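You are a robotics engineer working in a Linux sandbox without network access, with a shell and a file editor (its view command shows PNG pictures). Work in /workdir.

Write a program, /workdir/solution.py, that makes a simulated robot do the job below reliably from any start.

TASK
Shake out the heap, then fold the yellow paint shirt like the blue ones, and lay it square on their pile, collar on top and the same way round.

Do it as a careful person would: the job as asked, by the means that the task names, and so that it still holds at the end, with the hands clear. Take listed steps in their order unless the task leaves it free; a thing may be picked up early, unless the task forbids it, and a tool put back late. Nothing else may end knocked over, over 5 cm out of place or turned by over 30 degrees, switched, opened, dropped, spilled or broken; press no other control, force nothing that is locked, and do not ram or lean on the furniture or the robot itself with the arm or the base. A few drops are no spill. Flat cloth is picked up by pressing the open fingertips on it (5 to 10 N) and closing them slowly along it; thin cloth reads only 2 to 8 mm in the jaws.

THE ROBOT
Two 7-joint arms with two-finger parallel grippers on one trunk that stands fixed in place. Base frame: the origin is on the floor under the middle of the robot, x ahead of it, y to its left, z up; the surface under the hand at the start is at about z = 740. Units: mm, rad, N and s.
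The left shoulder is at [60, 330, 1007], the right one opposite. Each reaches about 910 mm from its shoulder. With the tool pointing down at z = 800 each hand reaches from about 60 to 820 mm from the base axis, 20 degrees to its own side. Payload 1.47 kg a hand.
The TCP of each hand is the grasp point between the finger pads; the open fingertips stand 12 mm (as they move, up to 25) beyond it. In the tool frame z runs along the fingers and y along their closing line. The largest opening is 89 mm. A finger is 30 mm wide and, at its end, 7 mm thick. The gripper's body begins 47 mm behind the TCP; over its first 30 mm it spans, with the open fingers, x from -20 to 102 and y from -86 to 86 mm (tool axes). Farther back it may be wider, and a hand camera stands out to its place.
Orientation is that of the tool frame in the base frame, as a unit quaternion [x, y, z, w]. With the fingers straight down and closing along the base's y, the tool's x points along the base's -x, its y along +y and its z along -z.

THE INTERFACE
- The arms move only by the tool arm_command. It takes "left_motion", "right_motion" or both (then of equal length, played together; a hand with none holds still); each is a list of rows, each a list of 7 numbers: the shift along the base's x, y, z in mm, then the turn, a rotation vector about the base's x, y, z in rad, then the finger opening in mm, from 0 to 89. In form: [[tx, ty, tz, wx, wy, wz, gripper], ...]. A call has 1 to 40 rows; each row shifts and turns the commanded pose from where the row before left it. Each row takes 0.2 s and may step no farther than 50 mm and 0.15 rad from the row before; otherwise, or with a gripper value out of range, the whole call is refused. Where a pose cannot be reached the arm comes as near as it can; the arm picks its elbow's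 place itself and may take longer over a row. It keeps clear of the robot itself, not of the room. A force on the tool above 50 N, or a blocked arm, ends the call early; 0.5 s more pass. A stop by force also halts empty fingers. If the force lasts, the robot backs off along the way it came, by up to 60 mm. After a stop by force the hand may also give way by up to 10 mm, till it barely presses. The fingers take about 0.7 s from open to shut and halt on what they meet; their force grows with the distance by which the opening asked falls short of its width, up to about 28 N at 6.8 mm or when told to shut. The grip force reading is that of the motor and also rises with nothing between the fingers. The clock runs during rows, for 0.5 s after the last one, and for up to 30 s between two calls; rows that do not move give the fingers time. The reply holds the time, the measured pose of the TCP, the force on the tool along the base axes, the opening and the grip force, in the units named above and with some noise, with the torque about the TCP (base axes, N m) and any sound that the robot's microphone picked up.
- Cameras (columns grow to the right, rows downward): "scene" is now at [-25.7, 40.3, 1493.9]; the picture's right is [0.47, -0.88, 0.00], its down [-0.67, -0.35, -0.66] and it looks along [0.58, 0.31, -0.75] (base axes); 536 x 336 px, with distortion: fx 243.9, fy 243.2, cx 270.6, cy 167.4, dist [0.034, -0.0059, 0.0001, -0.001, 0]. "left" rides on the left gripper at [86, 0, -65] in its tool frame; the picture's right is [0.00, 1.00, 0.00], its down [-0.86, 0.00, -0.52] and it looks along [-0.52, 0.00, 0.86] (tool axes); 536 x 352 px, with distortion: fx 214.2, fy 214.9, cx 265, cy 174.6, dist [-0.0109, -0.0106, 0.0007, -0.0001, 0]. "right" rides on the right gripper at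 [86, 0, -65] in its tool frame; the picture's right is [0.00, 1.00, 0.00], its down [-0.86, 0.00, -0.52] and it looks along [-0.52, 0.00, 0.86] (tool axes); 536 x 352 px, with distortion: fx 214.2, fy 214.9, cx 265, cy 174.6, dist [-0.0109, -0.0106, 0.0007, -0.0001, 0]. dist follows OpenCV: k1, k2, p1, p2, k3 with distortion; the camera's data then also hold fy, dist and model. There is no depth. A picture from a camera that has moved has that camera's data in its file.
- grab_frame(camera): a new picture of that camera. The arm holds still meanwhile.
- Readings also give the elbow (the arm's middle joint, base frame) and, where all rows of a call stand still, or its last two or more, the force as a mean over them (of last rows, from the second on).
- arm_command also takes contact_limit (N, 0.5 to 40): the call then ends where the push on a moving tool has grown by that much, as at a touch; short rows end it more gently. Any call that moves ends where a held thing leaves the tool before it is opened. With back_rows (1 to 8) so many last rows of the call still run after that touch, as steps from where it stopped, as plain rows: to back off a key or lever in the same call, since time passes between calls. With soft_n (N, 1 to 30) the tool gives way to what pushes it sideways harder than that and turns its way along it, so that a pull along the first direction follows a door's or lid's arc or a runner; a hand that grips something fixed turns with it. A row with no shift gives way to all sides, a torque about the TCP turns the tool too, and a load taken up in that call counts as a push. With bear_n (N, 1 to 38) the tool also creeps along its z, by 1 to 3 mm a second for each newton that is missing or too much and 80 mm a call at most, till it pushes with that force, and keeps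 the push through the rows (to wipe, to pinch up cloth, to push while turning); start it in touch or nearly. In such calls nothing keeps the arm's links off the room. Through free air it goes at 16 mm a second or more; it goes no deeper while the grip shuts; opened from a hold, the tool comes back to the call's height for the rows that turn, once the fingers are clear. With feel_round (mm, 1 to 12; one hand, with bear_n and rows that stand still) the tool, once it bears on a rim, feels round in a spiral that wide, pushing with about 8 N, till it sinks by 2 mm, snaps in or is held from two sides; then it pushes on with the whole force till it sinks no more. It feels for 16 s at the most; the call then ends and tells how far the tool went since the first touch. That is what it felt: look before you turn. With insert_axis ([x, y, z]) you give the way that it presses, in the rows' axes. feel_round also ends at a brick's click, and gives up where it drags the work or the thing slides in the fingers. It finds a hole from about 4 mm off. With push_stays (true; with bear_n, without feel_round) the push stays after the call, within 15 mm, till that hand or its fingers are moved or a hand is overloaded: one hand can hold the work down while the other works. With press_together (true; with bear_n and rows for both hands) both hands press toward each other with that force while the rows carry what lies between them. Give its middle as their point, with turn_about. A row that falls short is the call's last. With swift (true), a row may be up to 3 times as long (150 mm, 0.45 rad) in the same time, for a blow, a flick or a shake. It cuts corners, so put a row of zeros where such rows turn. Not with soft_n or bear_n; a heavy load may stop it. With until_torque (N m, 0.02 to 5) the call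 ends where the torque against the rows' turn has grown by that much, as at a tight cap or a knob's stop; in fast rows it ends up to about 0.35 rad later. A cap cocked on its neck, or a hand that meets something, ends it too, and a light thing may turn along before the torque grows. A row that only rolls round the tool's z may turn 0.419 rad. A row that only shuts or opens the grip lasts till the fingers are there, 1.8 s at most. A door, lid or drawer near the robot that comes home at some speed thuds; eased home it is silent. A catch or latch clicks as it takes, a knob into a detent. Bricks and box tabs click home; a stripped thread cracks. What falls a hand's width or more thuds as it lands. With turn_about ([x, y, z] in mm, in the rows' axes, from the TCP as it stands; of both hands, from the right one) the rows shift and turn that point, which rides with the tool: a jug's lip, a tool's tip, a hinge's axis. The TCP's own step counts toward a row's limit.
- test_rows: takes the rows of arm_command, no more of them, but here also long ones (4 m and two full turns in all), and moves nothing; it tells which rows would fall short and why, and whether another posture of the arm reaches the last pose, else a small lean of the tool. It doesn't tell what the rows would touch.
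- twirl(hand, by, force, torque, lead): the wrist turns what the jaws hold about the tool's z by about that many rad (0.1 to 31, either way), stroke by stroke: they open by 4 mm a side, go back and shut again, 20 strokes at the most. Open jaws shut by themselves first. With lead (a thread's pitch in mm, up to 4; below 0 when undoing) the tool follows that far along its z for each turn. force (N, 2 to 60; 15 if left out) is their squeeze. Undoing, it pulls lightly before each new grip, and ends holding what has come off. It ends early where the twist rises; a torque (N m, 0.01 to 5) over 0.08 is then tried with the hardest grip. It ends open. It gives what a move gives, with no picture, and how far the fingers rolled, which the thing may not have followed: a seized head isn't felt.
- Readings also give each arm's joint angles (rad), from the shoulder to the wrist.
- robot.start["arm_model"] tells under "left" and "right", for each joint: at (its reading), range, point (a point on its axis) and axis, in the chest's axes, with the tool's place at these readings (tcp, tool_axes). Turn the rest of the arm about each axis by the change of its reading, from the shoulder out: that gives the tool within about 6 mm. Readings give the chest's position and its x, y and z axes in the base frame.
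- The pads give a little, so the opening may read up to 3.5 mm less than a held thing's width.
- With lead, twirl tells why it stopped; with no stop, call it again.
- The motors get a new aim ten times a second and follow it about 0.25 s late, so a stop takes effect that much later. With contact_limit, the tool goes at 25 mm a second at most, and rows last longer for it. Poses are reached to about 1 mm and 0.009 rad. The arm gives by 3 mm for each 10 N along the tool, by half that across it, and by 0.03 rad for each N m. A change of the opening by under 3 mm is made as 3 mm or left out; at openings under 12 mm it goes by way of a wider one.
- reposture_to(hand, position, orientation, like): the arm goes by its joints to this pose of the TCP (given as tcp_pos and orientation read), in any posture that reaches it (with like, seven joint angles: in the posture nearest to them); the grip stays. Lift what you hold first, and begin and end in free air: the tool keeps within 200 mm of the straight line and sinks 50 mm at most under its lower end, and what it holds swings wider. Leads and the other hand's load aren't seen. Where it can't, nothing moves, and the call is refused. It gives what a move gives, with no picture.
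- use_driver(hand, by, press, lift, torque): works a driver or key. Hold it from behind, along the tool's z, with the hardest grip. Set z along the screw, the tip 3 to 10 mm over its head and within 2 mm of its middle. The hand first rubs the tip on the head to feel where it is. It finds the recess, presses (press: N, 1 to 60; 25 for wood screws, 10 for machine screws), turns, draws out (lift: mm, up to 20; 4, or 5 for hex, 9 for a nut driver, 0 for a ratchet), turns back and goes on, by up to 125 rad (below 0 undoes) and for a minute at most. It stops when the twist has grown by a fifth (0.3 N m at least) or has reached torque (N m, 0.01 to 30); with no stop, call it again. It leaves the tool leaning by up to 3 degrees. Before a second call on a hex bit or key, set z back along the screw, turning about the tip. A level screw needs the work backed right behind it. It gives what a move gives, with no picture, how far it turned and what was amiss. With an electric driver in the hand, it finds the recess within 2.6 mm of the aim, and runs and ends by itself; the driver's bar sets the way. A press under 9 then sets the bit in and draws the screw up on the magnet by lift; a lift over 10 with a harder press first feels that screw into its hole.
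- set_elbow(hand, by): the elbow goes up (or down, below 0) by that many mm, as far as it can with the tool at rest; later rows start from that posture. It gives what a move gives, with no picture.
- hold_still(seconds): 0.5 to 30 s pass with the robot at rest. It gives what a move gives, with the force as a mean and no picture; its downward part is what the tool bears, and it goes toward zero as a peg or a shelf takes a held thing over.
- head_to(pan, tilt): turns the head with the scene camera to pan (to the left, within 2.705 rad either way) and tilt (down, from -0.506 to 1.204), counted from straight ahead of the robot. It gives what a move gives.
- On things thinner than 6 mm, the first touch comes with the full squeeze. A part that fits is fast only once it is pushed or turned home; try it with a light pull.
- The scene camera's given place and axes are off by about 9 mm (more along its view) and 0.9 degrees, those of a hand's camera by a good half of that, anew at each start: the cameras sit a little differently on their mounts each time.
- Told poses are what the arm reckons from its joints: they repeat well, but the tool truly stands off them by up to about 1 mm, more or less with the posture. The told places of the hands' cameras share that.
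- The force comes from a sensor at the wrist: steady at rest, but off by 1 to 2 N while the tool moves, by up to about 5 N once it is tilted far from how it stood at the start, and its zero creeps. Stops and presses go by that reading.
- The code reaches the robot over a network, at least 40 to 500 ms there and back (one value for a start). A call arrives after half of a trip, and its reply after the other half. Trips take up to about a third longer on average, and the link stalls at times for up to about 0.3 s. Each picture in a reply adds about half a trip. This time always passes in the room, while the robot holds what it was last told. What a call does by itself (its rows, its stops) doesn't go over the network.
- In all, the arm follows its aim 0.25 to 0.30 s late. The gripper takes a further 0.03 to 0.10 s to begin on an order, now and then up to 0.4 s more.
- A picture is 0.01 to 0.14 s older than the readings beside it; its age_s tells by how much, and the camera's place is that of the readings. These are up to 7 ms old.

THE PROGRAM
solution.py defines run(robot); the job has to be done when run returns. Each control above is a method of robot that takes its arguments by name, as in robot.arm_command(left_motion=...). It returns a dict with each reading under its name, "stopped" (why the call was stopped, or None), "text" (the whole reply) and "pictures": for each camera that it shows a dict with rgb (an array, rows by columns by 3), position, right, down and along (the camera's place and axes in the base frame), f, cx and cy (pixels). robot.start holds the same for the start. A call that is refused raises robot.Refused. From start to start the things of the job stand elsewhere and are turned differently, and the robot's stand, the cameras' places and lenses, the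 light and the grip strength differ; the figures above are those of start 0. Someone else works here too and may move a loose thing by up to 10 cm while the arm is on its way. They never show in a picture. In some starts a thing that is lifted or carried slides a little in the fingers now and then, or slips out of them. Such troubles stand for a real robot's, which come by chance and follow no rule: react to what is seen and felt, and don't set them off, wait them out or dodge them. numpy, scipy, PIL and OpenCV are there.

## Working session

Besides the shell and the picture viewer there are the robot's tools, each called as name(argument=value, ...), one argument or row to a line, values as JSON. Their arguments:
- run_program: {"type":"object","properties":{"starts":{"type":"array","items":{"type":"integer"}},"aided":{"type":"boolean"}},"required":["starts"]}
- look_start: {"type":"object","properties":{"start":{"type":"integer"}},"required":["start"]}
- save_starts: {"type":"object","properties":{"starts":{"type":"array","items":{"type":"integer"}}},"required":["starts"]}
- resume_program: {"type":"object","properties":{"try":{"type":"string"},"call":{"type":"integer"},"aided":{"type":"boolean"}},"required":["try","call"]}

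Start 0 reads:
clock: 0.0
left_tcp_pos: [385.6, 478.2, 1111.1]
left_orientation: [-0.001, 1.0, 0.0, -0.001]
left_wrist_force: [0.0, 0.0, 0.0]
left_wrist_torque: [0.0, 0.0, 0.0]
left_width: 89.0
left_grip_force: 0.1
left_joint angles: [-1.11, -0.468, 0.508, 2.007, 0.22, 1.553, 2.491]
left_elbow: [42.0, 236.9, 1289.1]
right_tcp_pos: [461.2, 41.8, 1020.2]
right_orientation: [0.001, 1.0, 0.0, 0.0]
right_wrist_force: [0.0, 0.0, 0.0]
right_wrist_torque: [0.0, 0.0, 0.0]
right_width: 89.0
right_grip_force: 0.0
right_joint angles: [0.642, 0.239, 0.12, 1.59, -0.03, 1.314, -2.372]
right_elbow: [153.2, -253.0, 1278.8]
chest position: [-0.0, -0.1, 1006.8]
chest axes: [[1.0, 0.0004, 0.0], [-0.0004, 1.0, 0.0], [0.0, 0.0, 1.0]]
head pan, tilt: [0.485, 0.855]
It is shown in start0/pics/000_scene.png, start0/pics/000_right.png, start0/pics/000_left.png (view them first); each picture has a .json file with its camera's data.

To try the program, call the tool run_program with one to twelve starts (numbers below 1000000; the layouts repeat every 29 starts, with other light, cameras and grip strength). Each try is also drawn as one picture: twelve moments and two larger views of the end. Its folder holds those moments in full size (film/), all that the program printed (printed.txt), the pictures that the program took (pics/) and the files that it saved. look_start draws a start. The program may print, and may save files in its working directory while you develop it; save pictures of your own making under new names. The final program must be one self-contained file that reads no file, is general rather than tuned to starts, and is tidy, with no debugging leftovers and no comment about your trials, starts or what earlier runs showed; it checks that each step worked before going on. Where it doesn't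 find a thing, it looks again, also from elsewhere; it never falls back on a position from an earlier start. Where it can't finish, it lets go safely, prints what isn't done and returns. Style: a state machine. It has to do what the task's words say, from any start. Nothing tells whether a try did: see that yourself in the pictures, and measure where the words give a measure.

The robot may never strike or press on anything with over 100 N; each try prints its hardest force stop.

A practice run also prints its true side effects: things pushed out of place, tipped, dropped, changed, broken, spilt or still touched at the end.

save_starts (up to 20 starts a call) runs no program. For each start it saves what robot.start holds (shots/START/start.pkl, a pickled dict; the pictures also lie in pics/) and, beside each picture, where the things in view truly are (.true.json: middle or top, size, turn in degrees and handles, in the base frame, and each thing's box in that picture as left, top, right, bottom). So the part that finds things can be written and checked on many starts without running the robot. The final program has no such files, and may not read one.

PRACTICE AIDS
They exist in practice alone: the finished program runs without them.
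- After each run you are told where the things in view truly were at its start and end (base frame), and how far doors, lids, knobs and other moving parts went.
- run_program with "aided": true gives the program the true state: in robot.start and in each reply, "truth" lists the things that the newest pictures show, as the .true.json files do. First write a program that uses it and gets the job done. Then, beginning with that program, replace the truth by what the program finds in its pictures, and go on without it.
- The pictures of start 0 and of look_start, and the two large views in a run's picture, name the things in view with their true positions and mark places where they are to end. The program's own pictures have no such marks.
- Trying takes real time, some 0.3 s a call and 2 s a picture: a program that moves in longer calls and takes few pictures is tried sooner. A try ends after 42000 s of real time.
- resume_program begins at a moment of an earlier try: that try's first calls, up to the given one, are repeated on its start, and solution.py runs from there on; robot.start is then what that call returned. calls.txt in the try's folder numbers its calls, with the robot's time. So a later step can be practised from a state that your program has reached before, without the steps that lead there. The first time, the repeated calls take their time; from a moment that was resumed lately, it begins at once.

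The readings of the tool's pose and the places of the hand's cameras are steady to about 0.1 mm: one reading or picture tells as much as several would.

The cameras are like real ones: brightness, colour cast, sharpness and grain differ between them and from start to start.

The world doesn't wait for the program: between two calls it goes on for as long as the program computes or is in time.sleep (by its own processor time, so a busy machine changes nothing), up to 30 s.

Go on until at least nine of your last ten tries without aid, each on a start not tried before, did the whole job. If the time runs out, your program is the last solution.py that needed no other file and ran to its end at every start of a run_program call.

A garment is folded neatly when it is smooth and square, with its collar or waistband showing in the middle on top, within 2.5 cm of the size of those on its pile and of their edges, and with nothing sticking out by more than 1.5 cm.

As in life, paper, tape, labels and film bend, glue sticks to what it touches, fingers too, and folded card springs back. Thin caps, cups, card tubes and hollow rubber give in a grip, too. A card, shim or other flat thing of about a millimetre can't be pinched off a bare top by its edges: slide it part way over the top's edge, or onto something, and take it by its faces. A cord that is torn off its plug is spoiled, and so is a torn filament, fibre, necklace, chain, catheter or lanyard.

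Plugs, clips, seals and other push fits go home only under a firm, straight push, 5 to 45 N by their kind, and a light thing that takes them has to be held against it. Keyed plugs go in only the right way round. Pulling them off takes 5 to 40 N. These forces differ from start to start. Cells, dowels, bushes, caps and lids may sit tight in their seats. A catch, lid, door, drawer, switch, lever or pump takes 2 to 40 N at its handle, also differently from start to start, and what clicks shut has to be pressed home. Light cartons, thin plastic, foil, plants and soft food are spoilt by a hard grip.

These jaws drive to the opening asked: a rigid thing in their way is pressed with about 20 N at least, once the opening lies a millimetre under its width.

```bash
cd /workdir; ls -laR . | head -50; cat start0/pics/*.json; nproc; free -g; python3 -c "import sys, numpy, scipy, cv2, PIL; print(sys.version, numpy.__version__, scipy.__version__, cv2.__version__)"; pip list 2>/dev/null
```

```text
.:
total 16
drwxr-xr-x  4 agent agent 4096 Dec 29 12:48 .
drwxr-xr-x 22 root  root  4096 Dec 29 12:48 ..
drwxr-xr-x  2 agent agent 4096 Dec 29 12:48 pics
drwxr-xr-x  3 agent agent 4096 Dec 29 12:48 start0

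./pics:
total 8
drwxr-xr-x 2 agent agent 4096 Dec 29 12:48 .
drwxr-xr-x 4 agent agent 4096 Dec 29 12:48 ..

./start0:
total 12
drwxr-xr-x 3 agent agent 4096 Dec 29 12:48 .
drwxr-xr-x 4 agent agent 4096 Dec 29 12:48 ..
drwxr-xr-x 2 agent agent 4096 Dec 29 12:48 pics

./start0/pics:
total 776
drwxr-xr-x 2 agent agent   4096 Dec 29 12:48 .
drwxr-xr-x 3 agent agent   4096 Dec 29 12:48 ..
-rw-r--r-- 1 agent agent    270 Jan  1  1970 000_left.json
-rw-r--r-- 1 agent agent 263560 Jan  1  1970 000_left.png
-rw-r--r-- 1 agent agent    271 Jan  1  1970 000_right.json
-rw-r--r-- 1 agent agent 253195 Jan  1  1970 000_right.png
-rw-r--r-- 1 agent agent    271 Jan  1  1970 000_scene.json
-rw-r--r-- 1 agent agent 250952 Jan  1  1970 000_scene.png
{"position": [299.1, 477.6, 1176.2], "right": [-0.0013, 1.0, 0.0007], "down": [0.858, 0.0008, 0.5138], "along": [0.5138, 0.0013, -0.858], "f": 214.2, "cx": 265.0, "cy": 174.6, "fy": 214.9, "dist": [-0.0109, -0.0106, 0.0007, -0.0001, 0], "model": "radial", "age_s": 0.04}{"position": [375.8, 42.0, 1085.3], "right": [0.0017, 1.0, 0.0006], "down": [0.857, -0.0017, 0.5152], "along": [0.5152, -0.0003, -0.857], "f": 214.2, "cx": 265.0, "cy": 174.6, "fy": 214.9, "dist": [-0.0109, -0.0106, 0.0007, -0.0001, 0], "model": "radial", "age_s": 0.025}{"position": [-25.7, 40.3, 1493.9], "right": [0.4674, -0.8841, 0.0], "down": [-0.667, -0.3526, -0.6563], "along": [0.5802, 0.3068, -0.7545], "f": 243.9, "cx": 270.6, "cy": 167.4, "fy": 243.2, "dist": [0.034, -0.0059, 0.0001, -0.001, 0], "model": "radial", "age_s": 0.043}2
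               total        used        free      shared  buff/cache   available
Mem:               3           0           3           0           0           3
Swap:              0           0           0
3.13.15 (main, Aug  5 2026, 12:25:43) [GCC 15.3.0] 2.3.5 1.16.1 4.12.0
```

View /workdir/start0/pics/000_scene.png

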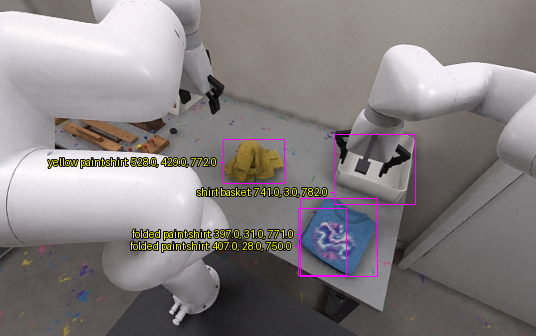

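View /workdir/start0/pics/000_right.png

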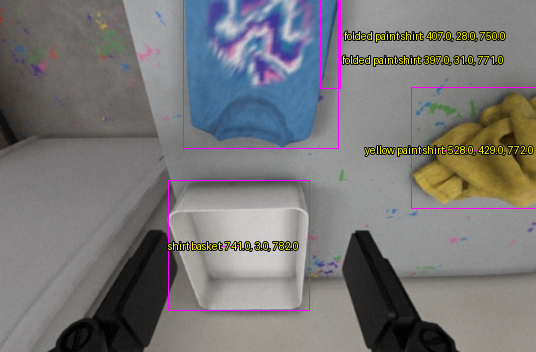

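View /workdir/start0/pics/000_left.png

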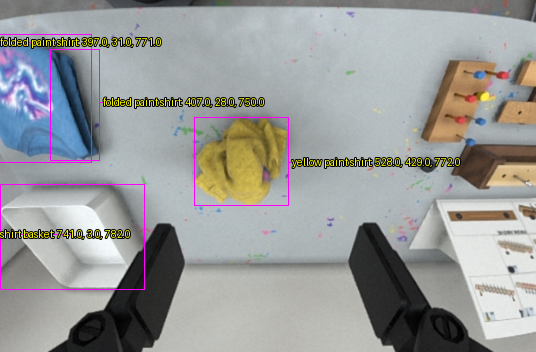

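save_starts(
  starts=[0,1,2,3,4,5,6,7,8,9,10,11,12,13,14,15,16,17,18,19],
)

```text
shots/0: start.pkl, pics/000_scene.true.json, pics/000_right.true.json, pics/000_left.true.json
shots/1: start.pkl, pics/000_scene.true.json, pics/000_right.true.json, pics/000_left.true.json
shots/2: start.pkl, pics/000_scene.true.json, pics/000_right.true.json, pics/000_left.true.json
shots/3: start.pkl, pics/000_scene.true.json, pics/000_right.true.json, pics/000_left.true.json
shots/4: start.pkl, pics/000_scene.true.json, pics/000_right.true.json, pics/000_left.true.json
shots/5: start.pkl, pics/000_scene.true.json, pics/000_right.true.json, pics/000_left.true.json
shots/6: start.pkl, pics/000_scene.true.json, pics/000_right.true.json, pics/000_left.true.json
shots/7: start.pkl, pics/000_scene.true.json, pics/000_right.true.json, pics/000_left.true.json
shots/8: start.pkl, pics/000_scene.true.json, pics/000_right.true.json, pics/000_left.true.json
shots/9: start.pkl, pics/000_scene.true.json, pics/000_right.true.json, pics/000_left.true.json
shots/10: start.pkl, pics/000_scene.true.json, pics/000_right.true.json, pics/000_left.true.json
shots/11: start.pkl, pics/000_scene.true.json, pics/000_right.true.json, pics/000_left.true.json
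shots/12: start.pkl, pics/000_scene.true.json, pics/000_right.true.json, pics/000_left.true.json
shots/13: start.pkl, pics/000_scene.true.json, pics/000_right.true.json, pics/000_left.true.json
shots/14: start.pkl, pics/000_scene.true.json, pics/000_right.true.json, pics/000_left.true.json
shots/15: start.pkl, pics/000_scene.true.json, pics/000_right.true.json, pics/000_left.true.json
shots/16: start.pkl, pics/000_scene.true.json, pics/000_right.true.json, pics/000_left.true.json
shots/17: start.pkl, pics/000_scene.true.json, pics/000_right.true.json, pics/000_left.true.json
shots/18: start.pkl, pics/000_scene.true.json, pics/000_right.true.json, pics/000_left.true.json
shots/19: start.pkl, pics/000_scene.true.json, pics/000_right.true.json, pics/000_left.true.json
```

look_start(
  start=1,
)

```text
clock: 0.0
left_tcp_pos: [357.6, 553.8, 1033.4]
left_orientation: [0.003, 1.0, 0.001, 0.0]
left_wrist_force: [0.0, 0.0, 0.0]
left_wrist_torque: [0.0, 0.0, 0.0]
left_width: 88.7
left_grip_force: 0.0
left_joint angles: [-0.922, -0.374, 0.237, 2.21, 0.087, 1.295, 2.409]
left_elbow: [34.1, 274.9, 1298.0]
right_tcp_pos: [387.7, 54.7, 1091.7]
right_orientation: [-0.001, 1.0, 0.0, 0.0]
right_wrist_force: [0.0, 0.0, 0.0]
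right_wrist_torque: [0.0, 0.0, 0.0]
right_width: 88.7
right_grip_force: 0.1
right_joint angles: [0.789, 0.099, 0.082, 1.567, -0.009, 1.477, -2.272]
right_elbow: [114.2, -268.9, 1292.9]
chest position: [-0.1, 0.1, 1007.0]
chest axes: [[1.0, 0.0004, 0.0], [-0.0004, 1.0, 0.0], [0.0, 0.0, 1.0]]
head pan, tilt: [0.606, 0.871]
pictures: runs/002_start1/pics/000_scene.png, runs/002_start1/pics/000_right.png, runs/002_start1/pics/000_left.png
```

```bash
cd /workdir; cat shots/0/pics/000_scene.true.json; echo; cat shots/0/pics/000_left.true.json; echo; python3 -c "
import pickle
d=pickle.load(open('shots/0/start.pkl','rb'))
for k,v in d.items():
    if k=='pictures':
        for c,p in v.items(): print(c,{a:(b if a!='rgb' else b.shape) for a,b in p.items()})
    else: print(k,v)
"
```

```text
{"time_s": 0.0, "things": [{"name": "yellow paint shirt", "centre": [528.0, 429.0, 772.0], "corners": [[427.0, 480.0, 744.0], [575.0, 312.0, 748.0], [626.0, 385.0, 742.0], [457.0, 529.0, 744.0]], "top_z": 851.0, "own_corners": [[449.0, 425.0, 741.0], [521.0, 433.0, 741.0], [577.0, 331.0, 741.0], [473.0, 506.0, 741.0]], "lies_open": 0.2, "neck": [612.0, 407.0, 745.0], "box": [223, 139, 284, 183]}, {"name": "folded paint shirt", "centre": [397.0, 31.0, 771.0], "size": [189.0, 229.0, 21.0], "yaw": -97.0, "tilt": 0, "foot_top_z": [761.0, 782.0], "box": [300, 198, 377, 276]}, {"name": "folded paint shirt", "centre": [407.0, 28.0, 750.0], "size": [189.0, 229.0, 21.0], "yaw": -99.0, "tilt": 0, "foot_top_z": [738.0, 762.0], "box": [298, 208, 346, 275]}, {"name": "shirt basket", "centre": [741.0, 3.0, 782.0], "size": [300.0, 230.0, 85.0], "yaw": -178.0, "tilt": 0, "foot_top_z": [740.0, 825.0], "box": [334, 134, 415, 204]}]}
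{"time_s": 0.0, "things": [{"name": "yellow paint shirt", "centre": [528.0, 429.0, 772.0], "corners": [[427.0, 480.0, 744.0], [575.0, 312.0, 748.0], [626.0, 385.0, 742.0], [457.0, 529.0, 744.0]], "top_z": 851.0, "own_corners": [[449.0, 425.0, 741.0], [521.0, 433.0, 741.0], [577.0, 331.0, 741.0], [473.0, 506.0, 741.0]], "lies_open": 0.2, "neck": [612.0, 407.0, 745.0], "box": [194, 117, 288, 205]}, {"name": "folded paint shirt", "centre": [397.0, 31.0, 771.0], "size": [189.0, 229.0, 21.0], "yaw": -97.0, "tilt": 0, "foot_top_z": [761.0, 782.0], "box": [-25, 34, 91, 162]}, {"name": "folded paint shirt", "centre": [407.0, 28.0, 750.0], "size": [189.0, 229.0, 21.0], "yaw": -99.0, "tilt": 0, "foot_top_z": [738.0, 762.0], "box": [50, 49, 99, 160]}, {"name": "shirt basket", "centre": [741.0, 3.0, 782.0], "size": [300.0, 230.0, 85.0], "yaw": -178.0, "tilt": 0, "foot_top_z": [740.0, 825.0], "box": [0, 184, 144, 289]}]}
stopped None
text clock: 0.0
left_tcp_pos: [385.6, 478.2, 1111.1]
left_orientation: [-0.001, 1.0, 0.0, -0.001]
left_wrist_force: [0.0, 0.0, 0.0]
left_wrist_torque: [0.0, 0.0, 0.0]
left_width: 89.0
left_grip_force: 0.1
left_joint angles: [-1.11, -0.468, 0.508, 2.007, 0.22, 1.553, 2.491]
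left_elbow: [42.0, 236.9, 1289.1]
right_tcp_pos: [461.2, 41.8, 1020.2]
right_orientation: [0.001, 1.0, 0.0, 0.0]
right_wrist_force: [0.0, 0.0, 0.0]
right_wrist_torque: [0.0, 0.0, 0.0]
right_width: 89.0
right_grip_force: 0.0
right_joint angles: [0.642, 0.239, 0.12, 1.59, -0.03, 1.314, -2.372]
right_elbow: [153.2, -253.0, 1278.8]
chest position: [-0.0, -0.1, 1006.8]
chest axes: [[1.0, 0.0004, 0.0], [-0.0004, 1.0, 0.0], [0.0, 0.0, 1.0]]
head pan, tilt: [0.485, 0.855]
clock 0.0
left_tcp_pos [385.6, 478.2, 1111.1]
left_orientation [-0.001, 1.0, 0.0, -0.001]
left_wrist_force [0.0, 0.0, 0.0]
left_wrist_torque [0.0, 0.0, 0.0]
left_width 89.0
left_grip_force 0.1
left_joint angles [-1.11, -0.468, 0.508, 2.007, 0.22, 1.553, 2.491]
left_elbow [42.0, 236.9, 1289.1]
right_tcp_pos [461.2, 41.8, 1020.2]
right_orientation [0.001, 1.0, 0.0, 0.0]
right_wrist_force [0.0, 0.0, 0.0]
right_wrist_torque [0.0, 0.0, 0.0]
right_width 89.0
right_grip_force 0.0
right_joint angles [0.642, 0.239, 0.12, 1.59, -0.03, 1.314, -2.372]
right_elbow [153.2, -253.0, 1278.8]
chest position [-0.0, -0.1, 1006.8]
chest axes [[1.0, 0.0004, 0.0], [-0.0004, 1.0, 0.0], [0.0, 0.0, 1.0]]
head pan, tilt [0.485, 0.855]
scene {'position': array([ -25.7,   40.3, 1493.9]), 'right': array([ 0.4674, -0.8841,  0.    ]), 'down': array([-0.667 , -0.3526, -0.6563]), 'along': array([ 0.5802,  0.3068, -0.7545]), 'f': 243.9, 'cx': 270.6, 'cy': 167.4, 'fy': 243.2, 'dist': array([ 0.034 , -0.0059,  0.0001, -0.001 ,  0.    ]), 'model': 'radial', 'age_s': 0.043, 'rgb': (336, 536, 3)}
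right {'position': array([ 375.8,   42. , 1085.3]), 'right': array([1.7e-03, 1.0e+00, 6.0e-04]), 'down': array([ 0.857 , -0.0017,  0.5152]), 'along': array([ 5.152e-01, -3.000e-04, -8.570e-01]), 'f': 214.2, 'cx': 265.0, 'cy': 174.6, 'fy': 214.9, 'dist': array([-0.0109, -0.0106,  0.0007, -0.0001,  0.    ]), 'model': 'radial', 'age_s': 0.025, 'rgb': (352, 536, 3)}
left {'position': array([ 299.1,  477.6, 1176.2]), 'right': array([-1.3e-03,  1.0e+00,  7.0e-04]), 'down': array([8.580e-01, 8.000e-04, 5.138e-01]), 'along': array([ 0.5138,  0.0013, -0.858 ]), 'f': 214.2, 'cx': 265.0, 'cy': 174.6, 'fy': 214.9, 'dist': array([-0.0109, -0.0106,  0.0007, -0.0001,  0.    ]), 'model': 'radial', 'age_s': 0.04, 'rgb': (352, 536, 3)}
arm_model {'left': {'at': [-1.10933, -0.4681, 0.50841, 2.00678, 0.22061, 1.55334, 2.49041], 'range': [[-3.05433, 3.05433], [-2.02458, 2.05949], [-3.05433, 3.05433], [-0.05236, 3.15905], [-3.05433, 3.05433], [-1.65806, 3.10669], [-3.05433, 3.05433]], 'point': [[60.0, 330.0, 0.0], [60.0, 330.0, 0.0], [1.1, 211.6, 261.5], [42.2, 236.9, 282.2], [325.9, 432.2, 351.0], [325.9, 432.2, 351.0], [386.1, 478.2, 253.9]], 'axis': [[0.0, 0.0, -1.0], [-0.8954, 0.4453, 0.0], [0.2009, 0.404, -0.8924], [-0.5888, 0.7779, 0.2196], [-0.7945, -0.6069, 0.0197], [-0.607, 0.7947, 0.0008], [0.0022, 0.0007, 1.0]], 'slides': [False, False, False, False, False, False, False], 'tcp': [385.7, 478.1, 104.1], 'tool_axes': [[-1.0, -0.0011, 0.0022], [-0.0011, 1.0, -0.0007], [-0.0022, -0.0007, -1.0]]}, 'right': {'at': [0.64298, 0.23981, 0.12025, 1.58999, -0.0295, 1.31458, -2.3726], 'range': [[-3.05433, 3.05433], [-2.02458, 2.05949], [-3.05433, 3.05433], [-0.05236, 3.15905], [-3.05433, 3.05433], [-1.65806, 3.10669], [-3.05433, 3.05433]], 'point': [[60.0, -330.0, 0.0], [60.0, -330.0, 0.0], [115.7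, -288.3, 284.6], [152.4, -252.9, 272.2], [406.6, -10.8, 260.0], [406.6, -10.8, 260.0], [461.2, 41.8, 162.9]], 'axis': [[0.0, 0.0, 1.0], [-0.5996, 0.8003, 0.0], [0.1901, 0.1424, 0.9714], [-0.6886, 0.7246, 0.0285], [0.696, 0.6714, -0.2545], [-0.6943, 0.7197, 0.0001], [-0.0008, -0.0007, -1.0]], 'slides': [False, False, False, False, False, False, False], 'tcp': [461.1, 41.7, 13.1], 'tool_axes': [[-1.0, 0.0016, 0.0008], [0.0015, 1.0, -0.0007], [-0.0008, -0.0007, -1.0]]}}
```

save_starts(
  starts=[20,21,22,23,24,25,26,27,28],
)

```text
shots/20: start.pkl, pics/000_scene.true.json, pics/000_right.true.json, pics/000_left.true.json
shots/21: start.pkl, pics/000_scene.true.json, pics/000_right.true.json, pics/000_left.true.json
shots/22: start.pkl, pics/000_scene.true.json, pics/000_right.true.json, pics/000_left.true.json
shots/23: start.pkl, pics/000_scene.true.json, pics/000_right.true.json, pics/000_left.true.json
shots/24: start.pkl, pics/000_scene.true.json, pics/000_right.true.json, pics/000_left.true.json
shots/25: start.pkl, pics/000_scene.true.json, pics/000_right.true.json, pics/000_left.true.json
shots/26: start.pkl, pics/000_scene.true.json, pics/000_right.true.json, pics/000_left.true.json
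shots/27: start.pkl, pics/000_scene.true.json, pics/000_right.true.json, pics/000_left.true.json
shots/28: start.pkl, pics/000_scene.true.json, pics/000_right.true.json, pics/000_left.true.json
```

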